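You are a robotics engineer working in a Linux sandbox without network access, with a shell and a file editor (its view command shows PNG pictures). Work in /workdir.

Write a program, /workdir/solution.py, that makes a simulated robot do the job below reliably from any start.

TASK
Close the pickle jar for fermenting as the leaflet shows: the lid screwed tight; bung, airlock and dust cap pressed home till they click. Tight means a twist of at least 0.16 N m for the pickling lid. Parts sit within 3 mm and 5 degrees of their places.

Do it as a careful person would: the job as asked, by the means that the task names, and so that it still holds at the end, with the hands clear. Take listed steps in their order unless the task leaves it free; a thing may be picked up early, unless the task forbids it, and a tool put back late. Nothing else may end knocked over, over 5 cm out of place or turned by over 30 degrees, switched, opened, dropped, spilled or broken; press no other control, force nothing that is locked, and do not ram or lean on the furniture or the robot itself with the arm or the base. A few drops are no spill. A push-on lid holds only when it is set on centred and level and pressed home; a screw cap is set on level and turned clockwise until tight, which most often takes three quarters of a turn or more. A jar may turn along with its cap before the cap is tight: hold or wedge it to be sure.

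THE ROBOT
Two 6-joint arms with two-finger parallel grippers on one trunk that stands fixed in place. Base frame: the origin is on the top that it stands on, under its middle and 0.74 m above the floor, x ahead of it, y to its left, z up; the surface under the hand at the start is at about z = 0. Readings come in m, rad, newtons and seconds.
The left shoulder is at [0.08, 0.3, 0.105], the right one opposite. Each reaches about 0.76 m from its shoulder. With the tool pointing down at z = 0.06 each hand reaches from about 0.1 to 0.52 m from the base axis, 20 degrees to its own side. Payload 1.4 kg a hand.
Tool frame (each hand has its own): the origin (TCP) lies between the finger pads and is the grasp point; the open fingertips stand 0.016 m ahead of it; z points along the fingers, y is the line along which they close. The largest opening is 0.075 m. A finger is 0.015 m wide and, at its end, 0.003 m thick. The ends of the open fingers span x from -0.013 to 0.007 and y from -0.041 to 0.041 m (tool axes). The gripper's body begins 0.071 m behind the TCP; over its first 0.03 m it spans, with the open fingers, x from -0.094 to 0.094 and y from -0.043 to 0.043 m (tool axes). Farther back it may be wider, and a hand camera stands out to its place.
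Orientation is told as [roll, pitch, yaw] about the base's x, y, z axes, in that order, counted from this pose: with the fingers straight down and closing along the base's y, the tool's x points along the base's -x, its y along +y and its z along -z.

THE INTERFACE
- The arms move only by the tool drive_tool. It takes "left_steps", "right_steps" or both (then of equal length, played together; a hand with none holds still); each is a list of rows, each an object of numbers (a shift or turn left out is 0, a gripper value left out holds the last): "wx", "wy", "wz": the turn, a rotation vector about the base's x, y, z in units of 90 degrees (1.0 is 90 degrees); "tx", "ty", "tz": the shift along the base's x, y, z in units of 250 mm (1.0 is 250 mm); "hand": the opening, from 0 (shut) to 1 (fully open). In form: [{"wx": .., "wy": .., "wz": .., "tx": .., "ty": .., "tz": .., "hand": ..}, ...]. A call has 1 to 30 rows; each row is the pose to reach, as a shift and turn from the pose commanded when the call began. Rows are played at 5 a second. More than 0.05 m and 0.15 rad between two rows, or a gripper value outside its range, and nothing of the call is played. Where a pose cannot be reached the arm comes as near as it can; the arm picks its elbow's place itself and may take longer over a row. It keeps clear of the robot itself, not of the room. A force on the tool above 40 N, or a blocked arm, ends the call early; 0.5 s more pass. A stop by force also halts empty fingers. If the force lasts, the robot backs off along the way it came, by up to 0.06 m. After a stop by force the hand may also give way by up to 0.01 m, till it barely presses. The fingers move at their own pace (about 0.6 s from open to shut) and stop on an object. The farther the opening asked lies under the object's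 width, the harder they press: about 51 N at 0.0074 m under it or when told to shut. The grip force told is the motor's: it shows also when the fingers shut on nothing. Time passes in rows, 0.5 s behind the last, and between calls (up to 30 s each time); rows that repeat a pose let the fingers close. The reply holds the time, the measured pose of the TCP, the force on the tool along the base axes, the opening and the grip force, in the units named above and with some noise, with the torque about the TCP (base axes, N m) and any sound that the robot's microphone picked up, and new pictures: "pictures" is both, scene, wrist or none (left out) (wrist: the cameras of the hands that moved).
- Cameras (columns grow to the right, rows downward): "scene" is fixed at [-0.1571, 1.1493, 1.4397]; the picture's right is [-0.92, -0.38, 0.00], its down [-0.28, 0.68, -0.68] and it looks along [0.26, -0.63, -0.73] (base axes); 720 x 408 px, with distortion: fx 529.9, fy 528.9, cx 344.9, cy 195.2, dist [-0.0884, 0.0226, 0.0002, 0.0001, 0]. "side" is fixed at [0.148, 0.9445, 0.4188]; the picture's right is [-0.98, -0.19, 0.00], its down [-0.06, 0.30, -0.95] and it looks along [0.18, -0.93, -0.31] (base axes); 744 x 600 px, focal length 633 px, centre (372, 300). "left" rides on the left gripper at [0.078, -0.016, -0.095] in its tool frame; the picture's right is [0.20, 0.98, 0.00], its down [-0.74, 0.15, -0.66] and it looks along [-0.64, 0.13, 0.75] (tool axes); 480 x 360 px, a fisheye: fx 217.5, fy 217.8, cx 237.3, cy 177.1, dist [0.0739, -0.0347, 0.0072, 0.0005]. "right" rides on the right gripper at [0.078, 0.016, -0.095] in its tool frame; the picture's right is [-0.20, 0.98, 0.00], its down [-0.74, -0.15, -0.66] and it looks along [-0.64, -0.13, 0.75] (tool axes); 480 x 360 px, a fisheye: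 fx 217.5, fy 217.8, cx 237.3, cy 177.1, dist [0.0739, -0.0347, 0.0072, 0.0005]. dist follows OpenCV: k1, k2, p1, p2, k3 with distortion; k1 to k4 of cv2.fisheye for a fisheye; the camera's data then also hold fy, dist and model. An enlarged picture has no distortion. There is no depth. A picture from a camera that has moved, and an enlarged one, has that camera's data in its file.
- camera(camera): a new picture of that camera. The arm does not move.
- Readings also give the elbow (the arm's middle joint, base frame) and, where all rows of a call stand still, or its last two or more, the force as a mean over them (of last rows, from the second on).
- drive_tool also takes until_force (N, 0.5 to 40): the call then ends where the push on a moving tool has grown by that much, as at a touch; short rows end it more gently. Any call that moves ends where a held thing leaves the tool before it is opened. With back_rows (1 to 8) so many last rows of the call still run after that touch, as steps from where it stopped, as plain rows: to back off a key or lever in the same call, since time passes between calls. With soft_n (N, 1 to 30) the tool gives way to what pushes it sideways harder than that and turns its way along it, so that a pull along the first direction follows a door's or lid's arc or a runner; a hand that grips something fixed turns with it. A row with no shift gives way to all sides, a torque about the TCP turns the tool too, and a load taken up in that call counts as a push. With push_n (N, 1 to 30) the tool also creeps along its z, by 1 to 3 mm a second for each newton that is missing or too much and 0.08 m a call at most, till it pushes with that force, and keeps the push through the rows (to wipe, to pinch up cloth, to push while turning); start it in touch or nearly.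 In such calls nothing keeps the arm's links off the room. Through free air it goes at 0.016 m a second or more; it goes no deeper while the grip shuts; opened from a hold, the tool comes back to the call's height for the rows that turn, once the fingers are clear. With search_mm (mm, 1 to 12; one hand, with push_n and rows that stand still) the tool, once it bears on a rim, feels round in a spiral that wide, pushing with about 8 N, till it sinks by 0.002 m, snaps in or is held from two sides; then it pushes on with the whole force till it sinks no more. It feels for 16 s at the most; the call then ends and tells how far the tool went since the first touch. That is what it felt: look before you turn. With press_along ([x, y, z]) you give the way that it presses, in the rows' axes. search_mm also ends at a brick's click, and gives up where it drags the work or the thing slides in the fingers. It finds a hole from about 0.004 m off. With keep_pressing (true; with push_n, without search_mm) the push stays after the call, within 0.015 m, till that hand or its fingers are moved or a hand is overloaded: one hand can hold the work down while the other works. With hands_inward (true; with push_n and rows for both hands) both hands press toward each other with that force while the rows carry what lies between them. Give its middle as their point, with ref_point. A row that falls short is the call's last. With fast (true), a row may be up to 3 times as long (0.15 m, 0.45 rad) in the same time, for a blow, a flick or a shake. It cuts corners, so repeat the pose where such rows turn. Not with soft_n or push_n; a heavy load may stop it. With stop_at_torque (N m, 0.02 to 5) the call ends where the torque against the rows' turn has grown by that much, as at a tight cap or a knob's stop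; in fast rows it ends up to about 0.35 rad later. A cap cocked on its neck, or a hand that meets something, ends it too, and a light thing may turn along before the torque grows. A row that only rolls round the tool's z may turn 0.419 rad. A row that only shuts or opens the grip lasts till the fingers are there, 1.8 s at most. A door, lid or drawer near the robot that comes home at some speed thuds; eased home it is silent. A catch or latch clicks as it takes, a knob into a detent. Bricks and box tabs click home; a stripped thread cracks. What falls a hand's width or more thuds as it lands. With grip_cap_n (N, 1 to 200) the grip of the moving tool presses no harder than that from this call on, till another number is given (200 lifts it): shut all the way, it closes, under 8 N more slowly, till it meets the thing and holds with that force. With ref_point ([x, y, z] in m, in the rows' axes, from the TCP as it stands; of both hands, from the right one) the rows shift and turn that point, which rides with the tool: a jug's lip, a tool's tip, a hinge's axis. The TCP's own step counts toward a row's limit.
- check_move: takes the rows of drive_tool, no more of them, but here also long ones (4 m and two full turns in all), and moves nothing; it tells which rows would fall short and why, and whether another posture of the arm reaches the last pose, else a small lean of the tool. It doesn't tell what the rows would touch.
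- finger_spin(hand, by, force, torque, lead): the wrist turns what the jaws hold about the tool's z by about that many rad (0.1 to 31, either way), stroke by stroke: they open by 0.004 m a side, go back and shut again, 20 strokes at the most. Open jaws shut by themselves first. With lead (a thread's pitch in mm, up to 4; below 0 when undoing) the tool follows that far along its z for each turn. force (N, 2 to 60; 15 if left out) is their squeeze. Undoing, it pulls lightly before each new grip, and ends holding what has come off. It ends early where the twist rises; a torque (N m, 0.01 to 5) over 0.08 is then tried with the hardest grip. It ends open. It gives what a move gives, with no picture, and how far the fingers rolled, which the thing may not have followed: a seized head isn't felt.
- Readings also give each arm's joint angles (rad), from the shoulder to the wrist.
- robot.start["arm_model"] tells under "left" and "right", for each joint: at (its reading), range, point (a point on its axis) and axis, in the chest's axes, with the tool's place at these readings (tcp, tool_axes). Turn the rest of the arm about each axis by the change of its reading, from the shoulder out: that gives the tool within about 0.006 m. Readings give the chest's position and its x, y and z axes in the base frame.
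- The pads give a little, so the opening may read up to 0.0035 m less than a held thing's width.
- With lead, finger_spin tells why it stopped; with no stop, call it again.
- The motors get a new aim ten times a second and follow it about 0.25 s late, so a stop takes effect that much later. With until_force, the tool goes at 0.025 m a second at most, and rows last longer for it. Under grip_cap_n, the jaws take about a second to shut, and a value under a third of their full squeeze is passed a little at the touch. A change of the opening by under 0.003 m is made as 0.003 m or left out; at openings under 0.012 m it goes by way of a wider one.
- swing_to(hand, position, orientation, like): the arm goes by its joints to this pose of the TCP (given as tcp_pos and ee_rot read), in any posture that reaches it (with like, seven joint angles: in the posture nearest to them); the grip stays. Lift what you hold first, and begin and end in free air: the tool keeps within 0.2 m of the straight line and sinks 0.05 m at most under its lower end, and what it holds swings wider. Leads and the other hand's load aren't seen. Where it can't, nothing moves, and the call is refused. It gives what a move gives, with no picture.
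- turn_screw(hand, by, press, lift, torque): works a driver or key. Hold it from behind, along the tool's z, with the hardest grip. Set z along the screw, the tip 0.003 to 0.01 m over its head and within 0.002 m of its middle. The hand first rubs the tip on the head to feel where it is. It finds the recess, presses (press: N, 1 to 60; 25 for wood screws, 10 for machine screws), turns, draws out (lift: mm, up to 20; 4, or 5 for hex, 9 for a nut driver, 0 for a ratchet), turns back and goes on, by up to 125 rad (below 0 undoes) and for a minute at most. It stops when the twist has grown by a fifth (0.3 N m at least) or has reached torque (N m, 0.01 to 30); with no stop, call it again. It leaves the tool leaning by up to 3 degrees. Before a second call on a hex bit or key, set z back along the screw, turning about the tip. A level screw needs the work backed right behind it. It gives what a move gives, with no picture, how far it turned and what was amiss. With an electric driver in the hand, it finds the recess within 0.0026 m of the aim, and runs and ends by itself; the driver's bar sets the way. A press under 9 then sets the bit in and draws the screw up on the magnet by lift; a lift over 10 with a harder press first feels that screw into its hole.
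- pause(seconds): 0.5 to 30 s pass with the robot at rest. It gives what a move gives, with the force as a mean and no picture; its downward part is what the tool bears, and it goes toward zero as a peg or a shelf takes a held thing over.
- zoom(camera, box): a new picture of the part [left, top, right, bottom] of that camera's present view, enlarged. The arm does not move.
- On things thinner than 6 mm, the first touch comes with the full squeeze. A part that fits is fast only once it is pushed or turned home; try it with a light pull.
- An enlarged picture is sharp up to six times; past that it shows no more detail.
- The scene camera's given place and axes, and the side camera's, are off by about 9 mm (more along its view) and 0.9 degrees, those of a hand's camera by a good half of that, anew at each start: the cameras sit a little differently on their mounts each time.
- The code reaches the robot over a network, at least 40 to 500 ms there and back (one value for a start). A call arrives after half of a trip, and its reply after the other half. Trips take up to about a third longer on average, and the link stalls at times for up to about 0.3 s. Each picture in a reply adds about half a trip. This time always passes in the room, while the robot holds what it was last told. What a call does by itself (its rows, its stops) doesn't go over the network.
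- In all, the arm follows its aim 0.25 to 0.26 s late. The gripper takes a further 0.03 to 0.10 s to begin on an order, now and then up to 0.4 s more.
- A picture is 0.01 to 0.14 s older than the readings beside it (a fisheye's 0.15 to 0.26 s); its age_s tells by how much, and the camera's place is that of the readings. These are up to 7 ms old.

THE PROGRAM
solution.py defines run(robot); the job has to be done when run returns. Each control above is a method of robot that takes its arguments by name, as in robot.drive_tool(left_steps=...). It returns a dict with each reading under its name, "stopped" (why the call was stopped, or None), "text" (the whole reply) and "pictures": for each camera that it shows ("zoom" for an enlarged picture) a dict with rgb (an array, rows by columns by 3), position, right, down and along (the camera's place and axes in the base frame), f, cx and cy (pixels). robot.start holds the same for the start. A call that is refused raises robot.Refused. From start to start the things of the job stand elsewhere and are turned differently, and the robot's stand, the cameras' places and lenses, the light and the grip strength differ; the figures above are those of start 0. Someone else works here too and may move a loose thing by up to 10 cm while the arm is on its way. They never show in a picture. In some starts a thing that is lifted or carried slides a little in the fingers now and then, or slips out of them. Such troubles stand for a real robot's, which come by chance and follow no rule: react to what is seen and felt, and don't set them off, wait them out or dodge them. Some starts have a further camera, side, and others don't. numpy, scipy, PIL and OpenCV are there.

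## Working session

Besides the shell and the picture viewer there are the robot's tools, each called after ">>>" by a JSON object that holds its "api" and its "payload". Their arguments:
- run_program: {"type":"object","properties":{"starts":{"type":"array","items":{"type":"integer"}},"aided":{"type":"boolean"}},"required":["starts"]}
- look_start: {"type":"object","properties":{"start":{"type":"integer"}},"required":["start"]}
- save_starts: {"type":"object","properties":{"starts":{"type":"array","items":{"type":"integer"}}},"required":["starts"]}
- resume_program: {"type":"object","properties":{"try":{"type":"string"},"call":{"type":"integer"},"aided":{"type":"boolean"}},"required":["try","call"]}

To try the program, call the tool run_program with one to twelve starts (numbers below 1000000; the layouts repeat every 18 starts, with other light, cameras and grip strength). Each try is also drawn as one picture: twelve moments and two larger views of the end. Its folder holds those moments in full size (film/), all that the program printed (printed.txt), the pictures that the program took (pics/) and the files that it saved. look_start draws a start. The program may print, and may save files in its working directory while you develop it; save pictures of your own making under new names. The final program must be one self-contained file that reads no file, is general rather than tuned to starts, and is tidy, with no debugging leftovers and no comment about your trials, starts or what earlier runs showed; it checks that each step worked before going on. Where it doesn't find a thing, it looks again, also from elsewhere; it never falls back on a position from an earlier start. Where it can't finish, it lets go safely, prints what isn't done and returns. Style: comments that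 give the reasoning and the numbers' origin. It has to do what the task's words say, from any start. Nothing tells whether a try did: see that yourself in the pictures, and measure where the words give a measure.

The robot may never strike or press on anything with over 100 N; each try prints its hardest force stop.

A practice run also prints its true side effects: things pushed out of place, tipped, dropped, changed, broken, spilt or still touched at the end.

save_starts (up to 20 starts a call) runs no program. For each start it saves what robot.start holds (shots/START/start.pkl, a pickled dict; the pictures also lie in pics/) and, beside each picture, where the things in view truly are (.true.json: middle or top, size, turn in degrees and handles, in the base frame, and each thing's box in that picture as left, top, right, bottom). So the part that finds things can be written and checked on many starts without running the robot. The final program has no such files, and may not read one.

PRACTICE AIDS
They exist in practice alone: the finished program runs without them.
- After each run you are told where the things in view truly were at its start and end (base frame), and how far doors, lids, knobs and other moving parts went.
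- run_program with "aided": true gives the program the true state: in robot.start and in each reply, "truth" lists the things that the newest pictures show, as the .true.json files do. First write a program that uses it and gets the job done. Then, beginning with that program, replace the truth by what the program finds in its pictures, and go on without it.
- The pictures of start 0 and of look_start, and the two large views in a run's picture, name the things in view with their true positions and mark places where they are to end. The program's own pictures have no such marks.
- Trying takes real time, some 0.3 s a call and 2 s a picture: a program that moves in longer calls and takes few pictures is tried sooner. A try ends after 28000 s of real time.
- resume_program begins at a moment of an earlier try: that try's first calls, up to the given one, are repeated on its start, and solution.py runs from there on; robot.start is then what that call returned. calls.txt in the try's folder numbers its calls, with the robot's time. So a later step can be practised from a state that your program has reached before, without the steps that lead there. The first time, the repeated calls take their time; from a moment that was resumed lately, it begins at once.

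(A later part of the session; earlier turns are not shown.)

```bash
cd /workdir && cat src/e_arm.py src/g_table.py
```

```text
# --------------------------------------------------------------------------------------
# One arm with its gripper and camera
# --------------------------------------------------------------------------------------

class Failed(Exception):
    """A step didn't work; the message says how."""


class Dropped(Failed):
    """The part has left the fingers."""


WIDEST = 0.076      # the opening that "hand": 1 stands for
PINCH = MM * np.array([1, 0, 11])       # the middle of the fingertips, in tool axes
# How far each joint's aim has to lie ahead for one N m (rad), measured by pressing on the closed jar.
GIVE = np.array([0.008, 0.0035, 0.006, 0.075, 0.075, 0.075])


class Ear:
    """Counts the push fits that have yet to click. One that pops out again is due anew."""

    def __init__(self):
        self.due = 0

    def listen(self, reply):
        for sound in re.findall("snap|pop", reply.get("heard") or ""):
            self.due = self.due + 1 if sound == "pop" else max(self.due - 1, 0)


class Arm:
    def __init__(self, robot, side, ear):
        self.robot, self.side, self.ear = robot, side, ear
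        self.kinematics = Kinematics(robot.start["arm_model"][side], robot.start["chest position"])
        self.take(robot.start)
        self.aim = self.read                # the commanded pose, from which rows count
        self.lag = np.zeros(6)              # the shift and turn by which the readings trail it
        self.offsets = np.zeros(6)          # true less read joint angles, as far as they are known
        self.doubt = np.diag((DEG * np.array([0.1, 1.0, 1.0, 2.5, 1.0, 3.0])) ** 2)     # their covariance
        self.levelled_at = self.q
        self.lens = View(robot.start["pictures"][side])
        self.told_mount = self.mount = self.read.inverse() @ self.lens.told
        self.part = self.held = None        # what the fingers hold, and its pose in tool axes
        self.closed_to = 0.0                # the opening at which they took it
        self.other = None
        # At rest the hand is out to its own side, above the tallest part.
        self.rest = self.stretched(np.sign(self.kinematics.base[1]) * 35 * DEG, 0.25, 0.19, 15 * DEG)

    def stretched(self, bearing, reach, height, lean):
        foot = self.kinematics.base * [1, 1, 0]
        return Pose(foot + reach * rot_z(bearing)[:, 0] + height * UP, tool_axes(bearing, lean))

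    def take(self, reply):
        def get(name):
            return np.array(reply[f"{self.side}_{name}"], float)

        self.read = Pose(get("tcp_pos"), Rotation.from_euler("xyz", get("ee_rot")).as_matrix() @ TOOL_DOWN)
        self.force = get("mean force" if f"{self.side}_mean force" in reply else "force")
        self.moment, self.opening = get("moment"), float(get("opening"))

    @property
    def q(self):
        return self.kinematics.joints(self.read) + self.offsets

    @property
    def tool(self):
        """Where the tool truly is."""
        return self.kinematics.tool(self.q)

    @property
    def camera(self):
        return self.tool @ self.mount

    def bearing(self, point):
        return np.arctan2(*(point - self.kinematics.base)[1::-1])

    def reading_for(self, tool):
        return self.kinematics.tool(self.kinematics.joints(tool) - self.offsets)

    def spare(self, q):
        return self.kinematics.spare(q - self.offsets)

    def level(self, fit, height):
        """A Kalman step on the offsets, from the fit of a thing that is upright at a known height."""
        q, standing = self.q, self.mount @ fit.pose

        def errors(change):
            pose = self.kinematics.tool(q + change) @ standing
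            return np.r_[pose.axis[:2], pose.p[2] - height]

        # Sag and play change with the posture: by about half a degree from the table to the jar.
        self.doubt += np.diag([0, 0.1, 0.1, 1, 1, 1]) * DEG ** 2 * (0.01 + 0.3 * np.abs(q - self.levelled_at).max())
        slope = np.column_stack([(errors(1e-4 * e) - errors(0)) / 1e-4 for e in np.eye(6)])
        tilt = np.hypot(0.25 * DEG, 1.5 * fit.wobble)
        noise = np.diag([tilt, tilt, 2 * MM + 0.007 * np.linalg.norm(fit.pose.p)]) ** 2
        trust = np.linalg.inv(slope @ self.doubt @ slope.T + noise)
        trust *= min(1, 16 / (errors(0) @ trust @ errors(0)))       # over four sigmas off, it is rather a bad fit
        gain = self.doubt @ slope.T @ trust
        self.offsets, self.doubt = self.offsets - gain @ errors(0), self.doubt - gain @ slope @ self.doubt
        self.levelled_at = q

    # Looking

    def picture(self, reply, key):
        self.ear.listen(reply)
        view = View(reply["pictures"][key], self.lens.table)
        self.read = view.told @ self.told_mount.inverse()       # the arm may have settled since its last reply
        return view

    def glance(self):
        return self.picture(self.robot.camera(camera=self.side), self.side)

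    def look(self, points, margin):
        """An enlarged picture that takes in `points` (tool axes) and `margin` metres around them."""
        points = self.mount.local(points)
        pixels = self.lens.project(points)
        low, high = np.clip([pixels.min(axis=0), pixels.max(axis=0)], 0, self.lens.size)
        half = (high - low).max() / 2 + margin * self.lens.focal[0] / np.linalg.norm(points, axis=1).mean()
        half = np.clip(half, 40, 150)       # from sixfold to the widest that a flat picture shows well
        centre = np.clip((low + high) / 2, half, self.lens.size - half)
        return self.picture(self.robot.zoom(camera=self.side, box=np.r_[centre - half, centre + half].tolist()), "zoom")

    def screens(self):
        """What the hand puts in front of its own camera."""
        tool = self.mount.inverse()
        return [(Fingers(self.opening), tool)] + ([(self.part, tool @ self.held)] if self.part else [])

    def calibrate(self):
        """Finds where the camera truly sits, from how it sees the open fingers."""
        fingers, guess = Fingers(self.opening), self.told_mount.inverse()
        view = self.look(MM * np.array(box([7], (-45, 45), (-25, 16))), 12 * MM)
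        start = slide(view, fingers, guess, within=18 * MM, depths=np.linspace(0.87, 1.13, 11))
        fit = fit_edges(view, fingers, guess, shift=6 * MM, tilt=0.6 * DEG, spin=0.6 * DEG, start=start)
        self.mount = fit.pose.inverse()
        note('mount', self.side, fit.support, (self.mount.p - self.told_mount.p) / MM); show(view, [(fingers, fit.pose, ())], 'mount')  #D
        return fit.support > 0.6

    # Moving

    def rows(self, poses, opening=None):
        """Poses, as they are to be read, in the form that the robot takes."""
        rows = []
        for pose in poses:
            step = np.r_[(pose.p - self.aim.p) / 0.25, rotvec_of(pose.R @ self.aim.R.T) / (np.pi / 2)]
            rows.append(dict(zip(("tx", "ty", "tz", "wx", "wy", "wz"), step.tolist())))
            if opening is not None:
                rows[-1]["hand"] = float(np.clip(opening / WIDEST, 0, 1))
        return {f"{self.side}_steps": rows}

    def drive(self, poses, opening=None, **options):
        """Plays poses as rows. Returns why the robot stopped early, or None."""
        for first in range(0, len(poses), 30):
            batch = poses[first:first + 30]
            reply = self.robot.drive_tool(**self.rows(batch, opening), **options)
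            self.take(reply)
            self.ear.listen(reply)
            stopped = reply["stopped"] or next((key for key in reply if "out of reach" in key), None)
            self.aim = self.read if stopped else batch[-1]
            note('      lag', (self.aim.p - self.read.p) @ rot_z(self.bearing(self.read.p)) / MM, rotvec_of(self.aim.R @ self.read.R.T) @ rot_z(self.bearing(self.read.p)) / DEG)  #D
            if self.part and self.opening < self.closed_to - 5 * MM:
                name, self.part = self.part.name, None
                raise Dropped(f"the {name} slipped out of the fingers")
            if stopped:
                return stopped
        return None

    def line(self, goal, step=20 * MM, settle=1, **options):
        """A straight move to a commanded pose, `step` a row, and `settle` rows to come to rest."""
        shift, turn = goal.p - self.aim.p, rotvec_of(goal.R @ self.aim.R.T)
        count = int(max(np.linalg.norm(shift) / step, np.linalg.norm(turn) / 0.08)) + 1
        shares = np.r_[np.arange(1, count + 1) / count, np.ones(settle)]
        return self.drive([Pose(self.aim.p + shift * k, rot_of(turn * k) @ self.aim.R) for k in shares], **options)

    def reach(self, tool, **options):
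        """Brings the tool to a pose, aiming beyond it by as much as the soft joints have lately fallen short."""
        goal = self.reading_for(tool)
        stopped = self.line(Pose(goal.p + self.lag[:3], rot_of(self.lag[3:]) @ goal.R), **options)
        if not stopped:
            self.learn_lag()
        return stopped

    def learn_lag(self):
        lag = np.r_[self.aim.p - self.read.p, rotvec_of(self.aim.R @ self.read.R.T)]
        most = np.repeat([3.5 * MM, DEG], 3)       # more than this comes from touching something
        self.lag += 0.6 * (np.clip(lag, -most, most) - self.lag)

    def rise(self, by):
        return self.reach(self.tool.shifted(by * UP), step=10 * MM)

    def grip(self, opening, force=200):
        self.drive([self.aim] * 3, opening, grip_cap_n=force)

    def push(self, force):
        """Moves the aim so that the fingertips come near to pressing the held part straight down with `force`.

        The wrist is ten times softer than the arm, so an aim that only goes down pushes along the
        hand, sideways by half as much again. Hence each joint gets the lead that its own torque needs.
        The grip is only as firm as the push needs: then the part can swivel between the pads, and
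        the hand can't lever the bung out, which takes about 0.3 N m.
        """
        wanted = force * np.r_[UP, np.cross(self.tool.R @ PINCH, UP)]
        torque = self.kinematics.jacobian(self.q).T @ (np.r_[self.force, self.moment] - wanted)
        goal = self.kinematics.tool(self.kinematics.joints(self.aim) + 0.8 * GIVE * torque)
        squeeze = 4 + 1.3 * max(abs(force), 0.7 * self.force[2])
        return self.line(goal, step=4 * MM, settle=4, opening=0, grip_cap_n=float(squeeze))

    # Keeping clear

    def spheres(self, q, opening=None):
        """The hand with its wrist, the forearm, and the upper arm with the base."""
        shoulder, elbow, wrist, tool = self.kinematics.links(q)
        hand = hand_spheres(self.side, self.opening if opening is None else opening)
        if self.part and opening is None:
            hand = np.vstack([hand, self.part.spheres(self.held)])
        motors = np.c_[wrist.out([[0.07, 0, -0.07], [0, 0, -0.01]]), [0.048, 0.048]]
        base = self.kinematics.base
        return (np.vstack([np.c_[tool.out(hand[:, :3]), hand[:, 3]], motors]), sphere_chain(elbow, wrist.p, 0.048, 6),
                np.vstack([sphere_chain(shoulder, elbow, 0.045, 6), sphere_chain(base * [1, 1, 0], base, 0.05, 3)]))

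    def clearance(self, obstacles, opening=None):
        """A function of the joint angles: the least gap to the obstacles, the table and the robot itself.

        With `opening` it is for a grasp to come: the other arm rests, and the fingertips may come down to the table.
        """
        other = self.other
        robot = np.vstack([MAST_SPHERES, *other.spheres(other.kinematics.joints(other.rest) if opening else other.q)])
        tips = np.flatnonzero(hand_spheres(self.side, 0)[:, 2] > -15 * MM) if opening else []

        def gap(q):
            hand, fore, upper = self.spheres(q, opening)
            moving = np.vstack([hand, fore, upper[2:6]])
            # The table's height and the arm's own links are known better than the rest, hence some grace.
            return min(np.delete(hand[:, 2] - hand[:, 3], tips).min() + 0.005,
                       sphere_gaps(hand, upper).min() + 0.015, sphere_gaps(moving, robot).min(),
                       *((thing.distance(moving[:, :3]) - moving[:, 3]).min() for thing in obstacles))

        return gap

    def room_at_base(self, tool):
        """How far the gripper's body stays outside the zone in which the robot may refuse a pose as too near its base."""
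        return np.linalg.norm((tool.out(PALM_SPHERES[-3, :3]) - self.kinematics.base)[:2]) - 0.21

    def is_allowed(self, tool):
        """Asks the robot whether it would go to a low pose, and to one a little nearer to its base."""
        if self.room_at_base(tool) > 0.02:
            return True
        bearing = self.bearing(tool.p)
        nearer = tool.shifted(rot_z(bearing) @ [-10 * MM, 0, -4 * MM])
        stops = [self.aim, self.stretched(bearing, 0.3, 0.225, 22 * DEG),
                 *map(self.reading_for, (tool.shifted(0.07 * UP), nearer))]
        qs = [self.kinematics.joints(pose) for pose in stops]
        poses = [self.kinematics.tool(q) for a, b in zip(qs, qs[1:]) for q in np.linspace(a, b, 9)[1:]]
        short = self.robot.check_move(**self.rows(poses))["text"].split("(")[0]
        note('allowed?', self.side, round(self.room_at_base(tool) / MM), round(lean_of(tool.R) / DEG), short[-40:])  #D
        return str(len(poses)) not in re.findall(r"\d+", short)

    def between(self, a, b):
        """Joint angles from a to b, close enough together to be rows: 0.04 m and 0.13 rad."""
        count = 1
        while True:
            qs = np.linspace(a, b, count + 1)
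            tools = [self.kinematics.tool(q) for q in qs]
            worst = max(max(np.linalg.norm(u.p - v.p) / 0.04, np.linalg.norm(rotvec_of(u.R @ v.R.T)) / 0.13)
                        for u, v in zip(tools, tools[1:]))
            if worst <= 1:
                return list(qs[1:])
            count = int(np.ceil(count * worst))

    def way_to(self, end, obstacles, first):
        """Joint angles to pass on the way to `end`. Try 0 is the direct way, later ones have random way points."""
        start, gap = self.kinematics.joints(self.aim) + self.offsets, self.clearance(obstacles)
        ends = [(q, gap(q) - 2 * MM) for q in (start, end)]

        def clear(q, margin):       # the margin may shrink towards the ends to what they have themselves
            return gap(q) > min(margin, *(least + 0.03 * np.abs(q - at).max() for at, least in ends))

        random = np.random.default_rng(first)
        raised = np.array([0, -0.25, -0.1, -0.3, 0, 0])
        for attempt in range(first, 900):
            shares = np.linspace(0, 1, 2 + min(attempt, 1 + attempt % 2))[1:-1, None]
            via = start + (end - start) * shares + min(attempt / 60, 1.5) * (
                raised + 0.3 * random.normal(size=(len(shares), 6)))
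            stops = [start, *np.clip(via, *(self.kinematics.limits + [0.12, -0.12]).T), end]
            if any(self.spare(q) < 0 for q in stops[1:-1]):
                continue
            path = [q for a, b in zip(stops, stops[1:]) for q in np.linspace(a, b, 3 + int(np.abs(b - a).max() / 0.05))]
            if all(clear(q, 0.04 - attempt * 3e-5) for q in random.permutation(path)):
                note('travel', attempt, [round(e[1], 3) for e in ends])  #D
                return [q for a, b in zip(stops, stops[1:]) for q in self.between(a, b)]
        raise Failed(f"the {self.side} arm finds no clear way")

    def travel(self, tool, obstacles, opening=None):
        """Goes to a far pose by the joints. If something stops it, it tries a higher way."""
        for first in (0, 60, 90):
            way = self.way_to(self.kinematics.joints(tool), obstacles, first)
            self.drive([self.kinematics.tool(q - self.offsets) for q in way + way[-1:] * 2], opening)
            if np.linalg.norm(self.tool.p - tool.p) < 0.025:
                self.lag[:] = 0
                return self.learn_lag()
        raise Failed(f"the {self.side} arm is blocked")
# --------------------------------------------------------------------------------------
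# What is known of the table, and looking for what isn't
# --------------------------------------------------------------------------------------

JAR = Jar()
SEEN = 0.55     # least support of a fit that is taken as true: right ones have 0.65 to 0.95, wrong ones 0.4


def stood_up(pose, about):
    return pose.turned(rot_between(pose.axis, UP), pose.out(about))


def apart(a, b):
    return np.linalg.norm((a.p - b.p)[:2])


class Table:
    def __init__(self, arms):
        self.arms = arms
        self.places = {}        # the jar, the block and the loose parts: pose of the foot
        self.fitted = {}        # the parts that are in place: pose of the foot in the jar's axes
        self.tumbled = set()    # the parts that have fallen or been moved, and so may lie any way up
        self.barred = []        # arms with poses that they couldn't get to
        self.leaflet = None
        self.looks = []         # the wide pictures so far, each with its arm and read joint angles

    def obstacles(self, but=()):
        posts = []
        for name, place in self.places.items():
            if name not in ("jar", *but):
                middle, points = place.out(SHAPES[name].middle), SHAPES[name].outline(place)
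                radius = np.linalg.norm((points - middle)[..., :2], axis=-1).max()
                posts.append(Post(middle, radius + 0.009 * (name == "block"), points[..., 2].max()))      # its corners
        if "jar" not in self.places:        # it may be anywhere in front of the robot
            posts.append(Post([0.55, 0], 0, Jar.RIM_HEIGHT, (0.3, 1.0)))
        elif "jar" not in but:              # neck, body, tray, the tray's tabs, and what is on the jar
            at = self.places["jar"].p
            posts += [Post(at, 0.042, Jar.RIM_HEIGHT), Post(at, 0.015, 0.135, (0.031, 0.031)),
                      Post(at, 0, 0.04, (0.059, 0.059)), Post(at, 0, 0.012, (0.013, 0.082))]
            posts += [Post(at, PARTS[name].radius, pose.p[2] + PARTS[name].height) for name, pose in self.fitted.items()]
        return posts + [self.leaflet] * bool(self.leaflet)

    def measure(self, arm, name, guess, within, tilt=5 * DEG):
        """A close look at a thing on the table. Notes its place and tells whether it was there."""
        model, tumbled = PARTS.get(name, JAR), name in self.tumbled
        outline = SHAPES[name].outline(arm.tool.inverse() @ guess).reshape(-1, 3)
        view = arm.look(outline, within + (0.02 if name == "jar" else 0.005))
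        start, screens = arm.camera.inverse() @ guess, arm.screens()
        if tumbled and within > 10 * MM:
            fit = find_tumbled(view, model, start, screens, within, UP @ arm.camera.R)
        else:
            fit = find(view, model, start, screens, within, tilt, 5 * DEG if name == "jar" else 1e-4)
        seen = arm.camera @ fit.pose
        standing = seen.tilt < 6 * DEG and abs(seen.p[2]) < 15 * MM if tumbled else seen.tilt < 2 * tilt + 3 * DEG
        there = fit.support > SEEN and (standing or tumbled)
        if there and standing:
            arm.level(fit, 0.0)
            self.places[name] = stood_up(arm.camera @ fit.pose, model.middle)
        elif there:
            self.places[name] = seen
        note('measure', name, 'sup', fit.support, fit.count, 'wob', fit.wobble / DEG, 'moved', (seen.p - guess.p) / MM, 'axis', seen.axis[:2] / DEG, 'err', err(name, arm.camera @ fit.pose), 'off', arm.offsets / DEG, f'TUMBLED {seen.tilt / DEG:.0f} {tr(name)}' if tumbled else '', '' if there else 'NOT THERE'); show(view, [(model, fit.pose, screens)], name, arm=arm, start=(start.p, start.R), within=within)  #D
        return there

    def take_in(self, arm, view, wanted=()):
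        """Learns from a wide picture where the wanted things are, and whether others have been moved."""
        self.looks.append((view, arm, arm.q - arm.offsets))
        for name in ("jar", *PARTS, "block"):
            if name not in (*wanted, *self.places, "block"):
                continue
            known, middle = self.places.get(name), SHAPES[name].middle
            for score, place in spot(view, arm.camera, name)[:2]:
                distance = np.linalg.norm(place.p - arm.camera.p)
                if name in wanted and not known:
                    likely = score > (0.25 if name in self.tumbled else 0.45)       # lying, it has another outline
                    if likely and distance < 0.62 and self.measure(arm, name, place, 0.1 * distance):
                        break
                elif name != "jar" and score > (0.72 if name == "block" else 0.8) and distance < 0.42:
                    note('update', name, score, distance, 'was', name in self.places and err(name, self.places[name]), 'now', err(name, place))  #D
                    self.places[name] = known.shifted((place.p - known.out(middle)) * [1, 1, 0]) if name in self.tumbled else place
                    break

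    def find_leaflet(self):
        self.leaflet = spot_leaflet([(view, arm.kinematics.tool(q + arm.offsets) @ arm.mount)
                                     for view, arm, q in self.looks]) or self.leaflet

    def lookouts(self):
        """Hand poses above the jar's height. With the wrist rolled, the camera sees the arm's own foot."""
        for arm, bearing, (reach, roll) in itertools.product(
                self.arms, np.arange(-90, 91, 15) * DEG, [(0.2, 0), (0.3, 0), (0.26, -50), (0.26, 50), (0.26, -100), (0.26, 100)]):
            q = arm.kinematics.joints(arm.stretched(bearing, reach, 0.225, 22 * DEG))
            yield arm, q + [0, 0, 0, 0, 0, roll * DEG]

    def in_sight(self, arm, q, cells):
        """How well the arm's camera would see each of these points of the table, from 0 to 1."""
        camera = arm.kinematics.tool(q) @ arm.mount
        distance = np.linalg.norm(cells - camera.p, axis=1)
        quality = arm.lens.shows(arm.lens.project(camera.local(cells)), 35) * np.clip((0.62 - distance) / 0.2, 0, 1)
        spheres = np.vstack([*arm.spheres(q), *arm.other.spheres(arm.other.q), MAST_SPHERES]) - [*camera.p, 0]
        away = np.linalg.norm(spheres[:, :3], axis=1)
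        along = unit(cells - camera.p) @ spheres[:, :3].T
        behind = (along > 0.05) & (along < distance[:, None]) & (away ** 2 - along ** 2 < (spheres[:, 3] + 0.08 * away) ** 2)
        quality *= ~behind.any(axis=1)
        if "jar" in self.places:
            jar = Post(self.places["jar"].p, 0.07, Jar.RIM_HEIGHT)
            for share in np.linspace(0, 0.6, 7):
                quality *= jar.distance(cells + share * (camera.p - cells)) > 0
        return quality

    def search(self, wanted, near=None):
        """Looks from one place after another, always at the most of what is unseen, till all are found."""
        x, y = np.mgrid[0:0.68:0.035, -0.75:0.75:0.035]
        cells = np.c_[x.ravel(), y.ravel(), 0 * x.ravel()]
        unseen = np.ones(len(cells)) if near is None else 0.02 + np.exp(-((cells - near) ** 2).sum(axis=1) / 0.15 ** 2)
        unseen *= np.exp(-((cells[:, 0] - 0.35) / 0.35) ** 2 - (cells[:, 1] / 0.55) ** 2)        # likelier in front
        if self.leaflet:
            unseen *= self.leaflet.distance(cells) > 0
        lookouts = list(self.lookouts())
        for _ in range(20):
            if all(name in self.places for name in wanted):
                return
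            gaps = {arm: arm.clearance(self.obstacles()) for arm in self.arms}
            sights = [self.in_sight(arm, q, cells) * (gaps[arm](q) > 0.035) for arm, q in lookouts]
            best = np.argmax(sights @ unseen)
            arm, q = lookouts.pop(best)
            unseen *= 1 - 0.85 * sights[best]
            arm.travel(arm.kinematics.tool(q), self.obstacles(), WIDEST)
            self.take_in(arm, arm.glance(), wanted)
        missing = [name for name in wanted if name not in self.places]
        if missing:
            raise Failed(f"the {' and the '.join(missing)} can't be found")
```

```bash
cd /workdir && cat src/h_plan.py
```

```text
# --------------------------------------------------------------------------------------
# Which hand takes a part, and how
# --------------------------------------------------------------------------------------

class Handling:
    """How a part is taken and where it goes. Lengths are given in mm, angles in degrees.

    pinch, width: how far above its foot the fingertips take it, and its width there
    entry, rest, seat: the height of its foot where it can first touch what it goes on, where it
        is let go or the pressing begins, and when it is home
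    leans: the least, best and most that the hand may lean; the wrist can't point straight down
        at the jar's height, and with too much lean the fingers don't pass the jar's mouth
    short: how far above its rest the way down is aimed; under 0 for those that have to touch
    squeeze: the grip in N while it is carried; light for thin parts and for rubber, which would lose its shape
    above: how far above the entry it arrives, which is more than the jar's height can be misjudged;
        the hand goes back there to check its work
    """

    def __init__(self, pinch, width, entry, rest, seat, leans, short=0, squeeze=200, above=20):
        self.pinch, self.width, self.entry, self.rest, self.seat = MM * np.array([pinch, width, entry, rest, seat])
        self.leans, self.short, self.squeeze = leans, short * MM, squeeze
        self.opening = min(self.width + 24 * MM, WIDEST)
        self.arrival = self.entry + above * MM


HANDLING = {
    "disc": Handling(27, 14, 163, 121.5, 120, (12, 24, 44), 7),
    "weight": Handling(20, 42, 163, 126, 125, (12, 22, 32), 7),
    "lid": Handling(31, 48, 164, 155, 149, (28, 34, 44), -2),
    "ring": Handling(9.5, 58, 191, 168.5, 167, (16, 28, 44), 0, 25),
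    "bung": Handling(25, 33, 191, 178.5, 177, (16, 26, 44), -2, 16),       # any lower, the fingers land on the knob
    "airlock": Handling(62, 36, 203, 186, 183, (20, 30, 52), -2),
    "bell": Handling(30, 24, 259, 240, 213, (24, 34, 48), 0, 25, 45),      # the fingers don't fit into the cup
    "cap": Handling(9.5, 44, 259, 252, 249, (24, 32, 48), -2),
}


def pinching(point, axes):
    return Pose(point - axes @ PINCH, axes)


class Stance:
    """An arm's pose at a part on the table: its score, the tool's pose and the part's."""

    def __init__(self, score, arm=None, tool=None, place=None):
        self.score, self.arm, self.tool, self.place = score, arm, tool, place

    def following(self, place):
        """The tool's pose if the part is found a little elsewhere; its turn about its own axis doesn't matter."""
        return self.tool.turned(rot_between(self.place.axis, place.axis), self.place.p).shifted(place.p - self.place.p)


class Planner:
    """Scores ways to take one part. From 1 up a way is comfortable, under 0 impossible.

    All parts are round, so the hand may come from any side; only its lean against the part's axis
    stays the same from the table to the jar. Where no arm can do both, the part is first set down
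    nearer. A fallen part is stood up likewise: taken leaning one way, and set down leaning the other.
    """

    TWISTS = sorted(range(-170, 181, 10), key=abs)

    def __init__(self, table, name):
        self.table, self.part, self.how = table, PARTS[name], HANDLING[name]
        self.others = table.obstacles(but=[name])
        self.on_table = {arm: arm.clearance(self.others, self.how.opening) for arm in table.arms}
        self.at_jar = {arm: arm.clearance(table.obstacles(but=["jar"]), self.how.opening) for arm in table.arms}
        self.place = table.places[name]
        if self.part.span(self.place)[0] < 15 * MM:
            self.place = self.lowered(self.place)
        self.fallen = self.place.tilt > 45 * DEG
        self.pinch = min(self.how.pinch, self.part.height - 9 * MM) if self.fallen else self.how.pinch

    def lowered(self, place):
        return place.shifted(-self.part.span(place)[0] * UP)

    @staticmethod
    def ease(arm, gap, tools):
        """Counted in 0.12 rad to the joints' limits and 20 mm of room."""
        qs = [arm.kinematics.joints(tool) for tool in tools]
        joints = min(1.4, *(arm.spare(q) / 0.12 for q in qs))
        return joints - 1 if joints < 0 else min(joints, *(gap(q) / 0.02 for q in qs))

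    def ease_on_table(self, arm, tool):
        if any(arm is other and apart(tool, pose) < 25 * MM and np.linalg.norm(rotvec_of(tool.R.T @ pose.R)) < 13 * DEG
               for other, pose in self.table.barred):
            return -1
        tools = [tool.shifted(z * UP) for z in (0, 0.035, 0.075)]
        return min(self.ease(arm, self.on_table[arm], tools), 1.2 * np.exp(arm.room_at_base(tool) / 0.06))

    def stance(self, arm, lean, place, pinch):
        """The best side to come from, with the fingers closing level; straight from the shoulder is preferred."""
        best, point = Stance(-np.inf), place.out(pinch * UP)
        bearing, tipped = arm.bearing(point), rot_between(UP, place.axis)
        for twist in self.TWISTS:
            axes = tipped @ tool_axes(bearing + twist * DEG, lean * DEG)
            liking = 1 - abs(heading_of(rot_z(-bearing) @ axes)) / 12 - abs(axes[2, 1])
            if best.score < 1.4 * liking and abs(axes[2, 1]) < 0.2 and axes[2, 2] < -0.35:
                tool = pinching(point, axes)
                best = max(best, Stance(self.ease_on_table(arm, tool) * liking, arm, tool, place), key=lambda s: s.score)
        return best

    def ease_at_jar(self, arm, lean):
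        jar, how = self.table.places["jar"].p, self.how
        stops = [(how.arrival, 0), (how.rest, 0)] + [(how.seat, -STROKE), (how.rest, STROKE)] * (self.part.name == "lid")
        return self.ease(arm, self.at_jar[arm], [
            pinching(jar + (z + how.pinch) * UP, tool_axes(arm.bearing(jar) + twist, lean * DEG)) for z, twist in stops])

    def landing(self, lean, tilt):
        """How to set the part down upright (tilt 0) or on its side (90 or -90), if it is held at this lean.

        Returns a score and the hand's lean. The camera or the fingers' backs meet the table beyond
        a lean that grows with the height; the part has to tip the rest of the way by itself.
        """
        radius, height = self.part.radius, self.part.height
        sole = self.part.profile[1, 0]
        tips_back = np.arctan2(*((0.4 * height, radius) if tilt else (sole, 0.6 * height))) / DEG
        raised = (radius if tilt else self.pinch) / MM
        wanted = (lean - tilt + 180) % 360 - 180
        possible = np.clip(wanted, -23 - 0.45 * raised, 42 + 0.36 * raised)
        return 1 - abs(wanted - possible) / tips_back, possible, wanted - possible + tilt

    def relay(self, takes, second, to_beat):
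        """The best way to set the part down where it can be taken better: a score and two stances."""
        # Setting a part down costs little, but the airlock has to balance on its stem again.
        worth = 0.05 if self.part.name == "airlock" and not self.fallen else 0.4
        ways = [(worth * (0.3 if tilt else 1) * min(take.score, 1) * self.landing(lean, tilt)[0], take, lean, tilt)
                for (_, lean), take in takes.items() if take.score > 0 for tilt in ((0, 90, -90) if self.fallen else [0])]
        ways.sort(key=lambda way: 1e-5 * abs(way[2] - self.how.leans[1]) - way[0])
        # Between the shoulders there is sure to be table.
        points = np.array(box(np.arange(0.15, 0.5, 0.04), np.arange(-0.3, 0.31, 0.04), [0.0]))
        size = np.hypot(self.part.radius, self.part.height / 2 * self.fallen)
        room = np.min([thing.distance(points + 0.005 * UP) for thing in self.others], axis=0) - size
        best = (to_beat, None, None)
        for tilted in (False, True):
            for (most, take, lean, tilt), index in itertools.product([way for way in ways if bool(way[3]) == tilted][:4], np.argsort(-room)):
                score, spot = most * min(room[index] / 0.04, 1), ORIGIN.shifted(points[index])
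                if score < 1.25 * best[0] + 1e-4:
                    continue
                _, hand, turned = self.landing(lean, tilt)
                if tilt:        # it is laid so that the same hand can then stand it up
                    put = then = self.stance(take.arm, 8 - 0.4 * tilt, spot, self.part.radius)
                else:
                    put, then = self.stance(take.arm, hand, spot, self.pinch), self.stance(*second, spot, self.how.pinch)
                score *= min(put.score / 0.5, then.score / 0.5, 1)
                if score > best[0]:
                    heading = heading_of(put.tool.R)
                    place = self.lowered(spot.turned(rot_z(heading) @ rot_y(turned * DEG), spot.out(self.pinch * UP)))
                    tool = pinching(place.out(self.pinch * UP), tool_axes(heading, hand * DEG))
                    best = (score, take, Stance(score, take.arm, tool, place))
        return best

    def best_way(self):
        least, best, most = self.how.leans
        flanged = self.part.radius > 0.6 * self.how.width       # a stem or knob can only be had from above
        takes = {way: self.stance(*way, self.place, self.pinch)
                 for way in itertools.product(self.table.arms, range(-28, 61, 4) if flanged else range(-180, 180, 4))}
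        fits = {way: self.ease_at_jar(*way) for way in takes if least <= way[1] <= most}

        def liking(way):
            return 1 - 0.012 * abs(way[1] - best)

        direct = max(fits, key=lambda way: min(fits[way], takes[way].score) * liking(way))
        ease = -1 if self.fallen else min(fits[direct], takes[direct].score)
        score, take, put = self.relay(takes, max(fits, key=lambda way: fits[way] * liking(way)), max(ease, 0))
        if not take and ease < -0.1:        # the spheres are about 2 mm fatter than the hand
            raise Failed(f"no hand can get at the {self.part.name}")
        t_ = take or takes[direct]; note('PLAN', self.part.name, score, t_.arm.side, 'lean', round(lean_of(t_.tool.R) / DEG), 'twist', round((heading_of(t_.tool.R) - t_.arm.bearing(t_.tool.p)) / DEG), 'direct', ease, *(('via', put.place.p / MM, 'tilt', put.place.tilt / DEG, 'lean', lean_of(put.tool.R) / DEG) if put else ()))  #D
        return take or takes[direct], put

    def choose(self):
        """The stance in which to take the part, and the one in which to set it down (None for the jar)."""
        while True:
            take, put = self.best_way()
            refused = [(s.arm, s.tool) for s in (take, put) if s and not s.arm.is_allowed(s.tool)]
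            if not refused:
                return take, put
            self.table.barred += refused
```

```bash
cd /workdir && cat src/i_job.py
```

```text
# --------------------------------------------------------------------------------------
# The job
# --------------------------------------------------------------------------------------

STROKE = 40 * DEG       # the hand turns the lid from this far on one side to this far on the other
CLICKING = ("bung", "airlock", "cap")
ON_AXIS = ("lid", *CLICKING)        # what these fit into centres them
GENTLY = {"step": 4 * MM, "until_force": 8}     # for moves that should touch nothing


class Job:
    def __init__(self, robot):
        self.robot, self.ear = robot, Ear()
        self.arms = [Arm(robot, side, self.ear) for side in HANDS]
        self.arms[0].other, self.arms[1].other = self.arms[::-1]
        self.table = Table(self.arms)

    @property
    def jar(self):
        return self.table.places["jar"]

    def park(self, arm):
        if np.linalg.norm(arm.tool.p - arm.rest.p) > 0.03 or angle_between(arm.tool.R[:, 0], arm.rest.R[:, 0]) > 0.3:
            arm.travel(arm.rest, self.table.obstacles())

    def survey(self):
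        wanted = ("jar", *PARTS)
        for arm in self.arms:
            calibrated = arm.calibrate()
            self.table.take_in(arm, arm.lens, wanted)
            # Straight up first: the jar or the leaflet may be right beside the hand.
            bearing = arm.bearing(arm.tool.p)
            reach = min(np.linalg.norm((arm.tool.p - arm.kinematics.base)[:2]), 0.3)
            arm.reach(arm.stretched(bearing, reach, 0.225, 22 * DEG))
            if not (calibrated or arm.calibrate()):
                raise Failed(f"the {arm.side} camera doesn't make out its own fingers")
        self.table.find_leaflet()
        self.table.search(wanted)
        self.table.find_leaflet()
        note('SURVEY', {n: err(n, p) for n, p in self.table.places.items()}, leaflet_err(self.table.leaflet))  #D

    # Taking a part from the table

    def look_again(self, arm, name, near):
        self.table.places.pop(name, None)
        self.table.tumbled.add(name)
        self.table.take_in(arm, arm.glance(), [name])
        self.table.search([name], near * [1, 1, 0])

    def pick(self, name, stance):
        """Closes in on a part, look by look, and lifts it. False if things have changed and need a new plan."""
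        table, arm, part = self.table, stance.arm, PARTS[name]
        # From this far above the grasp on, the fingertips pass over the part.
        clear = part.span(stance.place)[1] + 8 * MM - stance.tool.out(PINCH)[2]

        def over(height):
            return stance.following(table.places[name]).shifted(height * UP)

        def ease():
            planner = Planner(table, name)
            return planner.ease_on_table(arm, stance.following(planner.place))

        self.park(arm.other)
        hover, planned_ease = over(clear + 0.05), ease()
        arm.travel(hover, table.obstacles(), HANDLING[name].opening)
        table.take_in(arm, arm.glance())
        there, blocked = table.measure(arm, name, table.places[name], 25 * MM), None
        if there and (apart(stance.place, table.places[name]) > 0.03 or ease() < min(0.4, planned_ease - 0.15)
                      or angle_between(stance.place.axis, table.places[name].axis) > 8 * DEG):
            return False
        for height in (clear + 8 * MM, 4 * MM):
            if there and not blocked:
                blocked = arm.reach(over(height), **GENTLY)
                there = table.measure(arm, name, table.places[name], 7 * MM, 3 * DEG)
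        if there and not blocked:
            for _ in range(3):
                if np.linalg.norm(arm.tool.p - over(0).p) > 1.3 * MM:
                    arm.reach(over(0), step=3 * MM)
            there = self.close_on(arm, name, table.places[name])
        arm.reach(hover, step=12 * MM)
        if not there:
            self.look_again(arm, name, stance.place.p)
        elif blocked:
            table.barred.append((arm, over(0)))
        else:
            del table.places[name]
            self.check_hold(arm)
        return bool(arm.part)

    @staticmethod
    def close_on(arm, name, place, squeeze=None):
        how = HANDLING[name]
        arm.grip(0, squeeze or how.squeeze)
        if abs(arm.opening + 1.5 * MM - how.width) > 4 * MM:        # the pads give about 1.5 mm
            arm.grip(how.opening)
            return False
        arm.part, arm.held, arm.closed_to = PARTS[name], arm.tool.inverse() @ place, arm.opening
        return True

    @staticmethod
    def let_go(arm, by=8 * MM):
        arm.part = None
        arm.grip(arm.opening + by)

    def check_hold(self, arm, view=None, screens=()):
        """Measures how the part sits in the fingers now; it may have slid."""
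        own = view is None  #D
        # Over the jar its outline is less plain, and depth can be traded for tilt: a change has to be clearly better.
        doubt = 0.08 if view else -0.02
        view = view or arm.look(arm.part.outline(arm.held).reshape(-1, 3), 14 * MM)
        guess, screens = arm.mount.inverse() @ arm.held, [arm.screens()[0], *screens]
        fit = fit_edges(view, arm.part, guess, screens, 2, 0.05 * MM, 0.05 * DEG)
        for enough, within, tilt in ((0.88 - doubt, 3 * MM, 3 * DEG), (0.65, 16 * MM, 12 * DEG)):
            if fit.support < enough:
                moved = find(view, arm.part, guess, screens, within, tilt)
                fit = moved if moved.merit > fit.merit + doubt else fit
        arm.held = arm.mount @ fit.pose
        note('held', arm.part.name, 'sup', fit.support, fit.count, 'wob', fit.wobble / DEG, 'moved', (fit.pose.out(arm.part.middle) - guess.out(arm.part.middle)) @ arm.mount.R.T / MM, angle_between(fit.pose.axis, guess.axis) / DEG, 'pinch', (np.hypot(*arm.held.local(PINCH)[:2]) / MM).round(1), arm.held.local(PINCH)[2] / MM, tr(arm.part.name)); Dev.item = (arm.part, fit.pose, screens)  #D
        if own: show(view, [Dev.item], arm.part.name + '_held', arm=arm)  #D

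    @staticmethod
    def holding(arm, foot, heading, axis=UP):
        """The tool's pose that has the held part's foot here and its axis so."""
        axes = rot_z(heading - heading_of(arm.tool.R)) @ arm.tool.R
        axes = rot_between(axes @ arm.held.axis, axis) @ axes
        return Pose(foot - axes @ arm.held.p, axes)

    def set_down(self, stance):
        arm, part = stance.arm, stance.arm.part

        def over(height):
            return self.holding(arm, stance.place.p + height * UP, heading_of(stance.tool.R), stance.place.axis)

        arm.travel(over(0.04), self.table.obstacles())
        self.check_hold(arm)
        arm.reach(over(12 * MM), **GENTLY)
        arm.reach(over(-12 * MM), step=1.5 * MM, until_force=4)
        self.table.places[part.name] = arm.tool @ arm.held
        note('SET DOWN', (arm.tool @ arm.held).p / MM, (arm.tool @ arm.held).axis / DEG)  #D
        self.let_go(arm, 20 * MM)
        arm.rise(part.span(stance.place)[1] + 0.05 - stance.tool.out(PINCH)[2])
        self.table.tumbled.add(part.name)
        if not self.table.measure(arm, part.name, self.table.places[part.name], 20 * MM):
            self.look_again(arm, part.name, stance.place.p)

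    # Fitting a part to the jar

    def on_jar(self, arm, but=()):
        """The fitted parts as screens."""
        jar = arm.camera.inverse() @ self.jar
        hidden = ("disc", "weight", "bell") if "lid" in self.table.fitted else ()
        return [(PARTS[name], jar @ pose) for name, pose in self.table.fitted.items() if name not in (*but, *hidden)]

    def compare(self, arm, within=5 * MM, tilt=2 * DEG, also=None):
        """One picture of the jar and the held part, so that the arm's errors cancel between them.

        `also` is a part that is loose on the jar, as (model, pose). Returns the picture.
        """
        fitted = self.table.fitted
        marks = [name for name in ON_AXIS if name in fitted]
        model = Group([(PARTS[name], fitted[name]) for name in marks], 0.18 * UP) if marks else JAR
        points = self.jar.out(MM * np.array(box((-33, 33), (-33, 33), (149, 191) if marks else (80, 163))))
        part, place = also or (arm.part, arm.tool @ arm.held)
        view = arm.look(arm.tool.local(np.vstack([points, *part.outline(place)])), within + 4 * MM)
        if arm.part:
            self.check_hold(arm, view, self.on_jar(arm))
        screens = arm.screens() + self.on_jar(arm, marks) + [(part, arm.camera.inverse() @ place)] * bool(also)
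        guess = arm.camera.inverse() @ self.jar
        fit = find(view, model, guess, screens, within, tilt, 1e-4 if marks else tilt)
        if fit.support < SEEN:
            fit = max(fit, find(view, model, guess, screens, 35 * MM, 6 * DEG, 1e-4 if marks else tilt), key=lambda f: f.support)
        show(view, [(model, fit.pose, screens)] + [Dev.item] * bool(arm.part), part.name + '_jar', arm=arm)  #D
        note('jar sup', fit.support, fit.count, 'wob', fit.wobble / DEG, 'moved', arm.camera.R @ (fit.pose.out(model.middle) - guess.out(model.middle)) / MM, 'axis', (arm.camera @ fit.pose).axis[:2] / DEG, 'err', err('jar', self.jar), 'off', arm.offsets / DEG)  #D
        if fit.support < 0.8 * SEEN:
            raise Failed("the jar can't be made out")
        arm.level(fit, 0.0)
        self.table.places["jar"] = stood_up(arm.camera @ fit.pose, model.middle)
        if arm.part: h = arm.tool @ arm.held; note('   REL', (h.out(arm.part.middle) - self.jar.p) / MM, 'foot', (h.p - self.jar.p) / MM, 'axis', h.axis[:2] / DEG, tr(arm.part.name))  #D
        return view

    def carry_to_jar(self, arm):
        how = HANDLING[arm.part.name]
        arm.travel(self.holding(arm, self.jar.p * [1, 1, 0] + how.arrival * UP, arm.bearing(self.jar.p)), self.table.obstacles())
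        self.compare(arm, 22 * MM, 5 * DEG)

    def steer(self, arm, point, looks=1, force=5):
        """Brings the held part's foot to a point in the jar's axes, look by look."""
        for _ in range(looks):
            goal = self.holding(arm, self.jar.out(point), arm.bearing(self.jar.p))
            stopped = arm.reach(goal, step=2.5 * MM, until_force=force)
            self.compare(arm)
            miss = (arm.tool @ arm.held).p - self.jar.out(point)
            if stopped or np.linalg.norm(miss * [1, 1, 0.5]) < 1.1 * MM:      # the snuggest fit has 1.9 mm of play
                break

    def insert(self, arm):
        """Centres the held part and lowers it till it rests. If it meets a rim, it is lifted and centred anew."""
        name, how = arm.part.name, HANDLING[arm.part.name]
        centre = self.table.fitted["disc"].p * [1, 1, 0] if name == "weight" else np.zeros(3)      # on the disc's stem

        def foot():
            return self.jar.local((arm.tool @ arm.held).p)

        def is_down(to):
            return foot()[2] < to + 3 * MM and np.linalg.norm(foot()[:2]) < 8 * MM

        for force in (5, 6, 8, 10):     # the joints' friction may have caused the stop
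            if not is_down(how.rest):
                if foot()[2] < how.entry + 5 * MM:
                    note('JAM', foot() / MM)  #D
                    arm.rise(how.entry + 8 * MM - foot()[2])
                self.steer(arm, centre + (how.entry + 10 * MM) * UP, force=force + 3)
                self.steer(arm, centre + (how.entry + 4 * MM) * UP, 4, force + 3)
                keep(self, name + '_over')  #D
                self.steer(arm, centre + (how.rest + how.short) * UP, force=force)
            if name in ("disc", "weight") and is_down(how.rest + how.short):
                self.steer(arm, how.rest * UP, 3, force)        # nothing guides these two to the middle
            if is_down(how.rest):
                return
        raise Failed(f"the {name} doesn't go in")

    def press(self, arm):
        """Pushes straight down, harder and harder, till all has clicked. Push fits take up to 24 N."""
        pinch = arm.held.local(PINCH)
        if np.hypot(*pinch[:2]) > 5 * MM or pinch[2] > arm.part.height + 3 * MM:
            return      # it has slid too far and needs a new grasp
        for attempt in range(3):
            if attempt and not self.comes_loose(arm):
                self.ear.due = 0
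            if self.ear.due == 0:
                break
            for force in (6, 11, 15, 19, 22, 25, 28, 31):
                if arm.push(force) or self.ear.due == 0:
                    break
            for force in (force, 0.7 * force, 0.4 * force, 3):
                arm.push(force)
        arm.push(0)     # under load the hand would spring as it opens

    @staticmethod
    def comes_loose(arm):
        """A light pull. A fit that is loose comes up with it, which it has to before it can click anew."""
        height = arm.tool.p[2]
        for force in (-1, -2, -3, -3, -4):
            arm.push(force)
            if arm.tool.p[2] > height + 4 * MM:     # the joints' play makes up to 2.5 mm
                return True
        return False

    def screw(self, arm, lid):
        """Turns the lid clockwise, stroke by stroke, till it stops the hand twice, and returns its pose then.

        The tray holds the square jar.
        """
        how, part = HANDLING["lid"], PARTS["lid"]
        bearing, lean = arm.bearing(self.jar.p), np.clip(lean_of(arm.tool.R), 30 * DEG, 44 * DEG)

        def sweep(to, step):
            now = heading_of(rot_z(-bearing) @ arm.tool.R)
            return [arm.reading_for(pinching(lid.out(how.pinch * UP), tool_axes(bearing + twist, lean)))
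                    for twist in np.linspace(now, to, 2 + int(abs(to - now) / step))[1:]]

        stops = 0
        for _ in range(14):
            arm.drive(sweep(STROKE * (stops < 2), 6 * DEG))
            view = arm.look(part.outline(arm.tool.inverse() @ lid).reshape(-1, 3), 10 * MM)
            fit = find(view, part, arm.camera.inverse() @ lid, arm.screens(), 8 * MM, 3 * DEG)
            lid = arm.camera @ fit.pose
            note('STROKE sup', fit.support, (lid.p - self.jar.p) / MM, (arm.camera @ fit.pose).axis[:2] / DEG, tr('lid', 'jar')); show(view, [(part, fit.pose, arm.screens())], 'stroke', arm=arm)  #D
            if stops == 2:
                return lid
            arm.line(sweep(STROKE, 6 * DEG)[-1])
            if fit.support < 0.8 * SEEN or not self.close_on(arm, "lid", lid, 25):
                raise Failed("the lid is no longer on the jar's neck")
            # The thread runs at 0.05 N m, so 0.35 more is well over the 0.16 asked for.
            stopped = arm.drive(sweep(-STROKE, 5 * DEG), stop_at_torque=0.35)
            self.let_go(arm, 16 * MM)
            stops = stops + 1 if stopped and "torque" in stopped else 0
        raise Failed("the lid doesn't get tight")

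    def withdraw(self, arm, name):
        how = HANDLING[name]
        above = self.jar.out((how.arrival + how.pinch) * UP)
        arm.rise(max(above[2] - arm.tool.out(PINCH)[2], 0))
        if np.linalg.norm(arm.tool.out(PINCH) - above) > 0.025:
            arm.travel(pinching(above, tool_axes(arm.bearing(above), lean_of(arm.tool.R))), self.table.obstacles())

    def inspect(self, arm, name, within):
        """Looks where on the jar a loose part is, and returns its pose."""
        how, part = HANDLING[name], PARTS[name]
        view = self.compare(arm, within, also=(part, self.jar.shifted(how.seat * UP)))
        screens = arm.screens() + self.on_jar(arm)
        for height, within, tilt in ((how.seat, 5 * MM, 3 * DEG), ((how.seat + how.entry) / 2, 30 * MM, 15 * DEG)):
            fit = find(view, part, arm.camera.inverse() @ self.jar.shifted(height * UP), screens, within, tilt)
            seen = self.jar.inverse() @ arm.camera @ fit.pose; note('INSPECT', name, 'sup', fit.support, fit.count, seen.p / MM, seen.axis[:2] / DEG, 'due', self.ear.due, tr(name)); show(view, [(part, fit.pose, screens)], name + '_done', arm=arm)  #D
            if fit.support > SEEN:
                return arm.camera @ fit.pose
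        raise Dropped(f"the {name} isn't on the jar")

    def put_in(self, arm):
        """Brings the held part to its place, makes it fast and lets go. Returns its pose as seen afterwards."""
        name = arm.part.name
        try:
            if apart(arm.tool, self.jar) > 0.04:
                self.carry_to_jar(arm)
            self.insert(arm)
            if name in CLICKING:
                self.press(arm)
            place = arm.tool @ arm.held
            self.let_go(arm, 7 * MM if name == "weight" else 14 * MM)       # the jar's mouth is narrow
            if name == "lid":
                place = self.screw(arm, place)
        except Dropped:
            note('DROPPED', name, (arm.tool.p - self.jar.p) / MM); keep(self, name + '_dropped')  #D
            if apart(arm.tool, self.jar) > 0.08:
                raise
            arm.grip(HANDLING[name].width + 6 * MM)     # it may have fallen onto the jar, or even into its place
            self.withdraw(arm, name)
            return self.inspect(arm, name, 22 * MM)
        self.withdraw(arm, name)
        return place if name == "lid" else self.inspect(arm, name, 8 * MM)

    def is_home(self, name, off, tilt):
        """The task allows 3 mm and 5 degrees; the pictures are good to about 0.5 mm and 1 degree."""
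        if name == "bell":      # only a sliver shows, but anywhere on the cup's floor is near enough
            return off[2] < 5 * MM
        if name in CLICKING and off[2] > 1.2 * MM:      # before its click, it stands 1.5 to 2 mm proud
            self.ear.due = max(self.ear.due, 1)
        miss = abs(off[2]) if name in ON_AXIS else np.linalg.norm(off)
        return miss < 2.4 * MM and tilt < 4 * DEG and not (name in CLICKING and self.ear.due)

    def make_fast(self, arm):
        """Puts the held part in its place and checks it. While it isn't home, it is taken hold of again."""
        name, how, middle = arm.part.name, HANDLING[arm.part.name], arm.part.middle
        for attempt in range(5):
            place = self.put_in(arm)
            off = self.jar.local(place.out(middle)) - middle - how.seat * UP
            if self.is_home(name, off, place.tilt):
                self.table.fitted[name] = ORIGIN.shifted(how.seat * UP + off * [1, 1, 0] * (name not in ON_AXIS))
                return
            note('RETAKE', name, off / MM)  #D
            if attempt == 4:
                raise Failed(f"the {name} doesn't sit right")
            axes = rot_between(UP, place.axis) @ tool_axes(arm.bearing(self.jar.p), lean_of(arm.tool.R))
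            grasp = pinching(place.out(how.pinch * UP), axes)
            arm.grip(how.width + (6 if name == "weight" else 14) * MM)
            arm.reach(grasp.shifted(25 * MM * UP), **GENTLY)
            arm.reach(grasp, **GENTLY)
            if not self.close_on(arm, name, place):
                self.withdraw(arm, name)
                raise Dropped(f"the {name} isn't where it seemed to be")

    def fit(self, name):
        self.ear.due += name in CLICKING
        for _ in range(14):
            take, put = Planner(self.table, name).choose()
            arm = take.arm
            try:
                if self.pick(name, take) and put:
                    self.set_down(put)
                elif arm.part:
                    self.make_fast(arm)
                    keep(self, name + '_done')  #D
                    return
            except Dropped:
                note('DROPPED', name); keep(self, name + '_dropped')  #D
                arm.grip(WIDEST)
                self.robot.pause(seconds=3)     # it may still be rolling
                self.look_again(arm, name, arm.tool.p)
            except (Failed, self.robot.Refused) as failure:
                if not arm.part:
                    raise
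                print(f"Putting the {name} back to start afresh: {failure}.")
                arm.rise(0.05)
                self.set_down(take)
        raise Failed(f"the {name} couldn't be brought to the jar")

    def finish(self):
        """Leaves both hands empty and clear of the work."""
        for arm in self.arms:
            try:
                if arm.part:
                    arm.reach(arm.tool.shifted(-arm.tool.p[2] * UP), step=4 * MM, until_force=4)
                    self.let_go(arm, 20 * MM)
                    arm.rise(0.08)
                self.park(arm)
            except (Failed, self.robot.Refused) as failure:
                print(f"The {arm.side} hand stays where it is: {failure}.")


def run(robot):
    robot = Proxy(robot)  #D
    job = Job(robot)
    try:
        job.survey()
        keep(job, 'survey')  #D
        for name in PARTS:
            job.fit(name)
        print("The jar is closed: the lid is tight, and the bung, the airlock and the cap are home.")
    except (Failed, robot.Refused) as failure:
        print(f"Stopped, as {failure}. Not fitted: {', '.join(name for name in PARTS if name not in job.table.fitted)}.")
    job.finish()
```

```bash
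cd /workdir && cat dev/p2.py dev/K.sh dev/S.sh dev/F.sh dev/mk.sh; ls runs | tail -30; ls shots
```

```text
exec(open('/workdir/dev/h.py').read())
class R:
    def check_move(s,**k): return dict(text='ok')
Dev.log=sys.stdout
rnd=np.random.default_rng(0);tilt=float(sys.argv[1])*DEG
for S in map(int,sys.argv[2:]):
    r=R();r.start=pickle.load(open(f'shots/{S}/start.pkl','rb'))
    T={NAMES[t['name']]:t for f in glob.glob(f'shots/{S}/pics/*.true.json') for t in json.load(open(f))['things']}
    job=Job(r);tb=job.table
    for n in SHAPES:
        if n in T: tb.places[n]=ORIGIN.shifted([*T[n]['centre'][:2],0])
    t=T['leaflet'];h=np.radians(t['yaw']+90);tb.leaflet=Leaflet(np.array(t['centre'][:2])-.0965*np.array([np.cos(h),np.sin(h)]),h)
    print('START',S)
    for n in PARTS:
        t0=time.time()
        if tilt: p=tb.places[n];tb.places[n]=p.turned(rot_z(rnd.uniform(0,7))@rot_y(tilt),p.out(PARTS[n].middle));p=tb.places[n];tb.places[n]=p.shifted(-PARTS[n].span(p)[0]*UP)
        try:
            if not tilt or n not in('disc','lid','ring'): Planner(tb,n).choose()
        except Failed as e: print(e)
        if time.time()-t0>5: print('   took',time.time()-t0)
        del tb.places[n];tb.fitted[n]=ORIGIN.shifted(UP*HANDLING[n].seat)
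#!/bin/bash
for r in runs/$1*; do echo "== $r"; grep -E "${2:-INSPECT|JAM|RETAKE|DROPPED|NOT THERE|heard}" $r/log.txt | sed 's/ t=.*F \[/ F [/; s/ wob.*NOT THERE/ NOT THERE/; s/  */ /g; s/\[ /[/g; s/ yaw [-0-9.]*>/>/g' | cut -c1-150; tail -3 $r/printed.txt; done
#!/bin/bash
# short log
W=${W:-190} dev/L.sh $1 $2 $3 "${4:-zzzz}|travel|update" | sed 's/ t=[0-9]* / /; s/ yaw [-0-9.]*>/>/g; s/\.0 / /g; s/\[0\.,0\.,0\.\]//g; s/{.grip_cap_n.: \([0-9]*\)}/cap\1/; s/{.until_force.: \([0-9]*\)}/uf\1/'
#!/bin/bash
# force log
grep -E ' t=|ST ' runs/$1*/log.txt | grep -v STATE | sed 's/ t=.*-> / /; s/ yaw [-0-9.]*>/>/g; s/  */ /g; s/\[ /[/g' | cut -c1-150; cat runs/$1*/printed.txt | tail -5
#!/bin/bash
cd /workdir; (sed '/^if __name__/,$d' dev/kin.py; cat dev/base.py; cat $1) > solution.py
008_start4
008_start5
009_start0
010_start5
011_start0
011_start10
011_start4
011_start5
012_start5
013_start0
013_start6
013_start9
014_start0
014_start3
014_start6
014_start9
015_start0
016_start9
017_start1
017_start11
017_start12
017_start13
017_start2
017_start8
018_start1
019_start8
020_start8
021_start8
022_start8
023_start8
0
1
10
11
12
13
14
15
16
17
2
3
4
5
6
7
8
9
```

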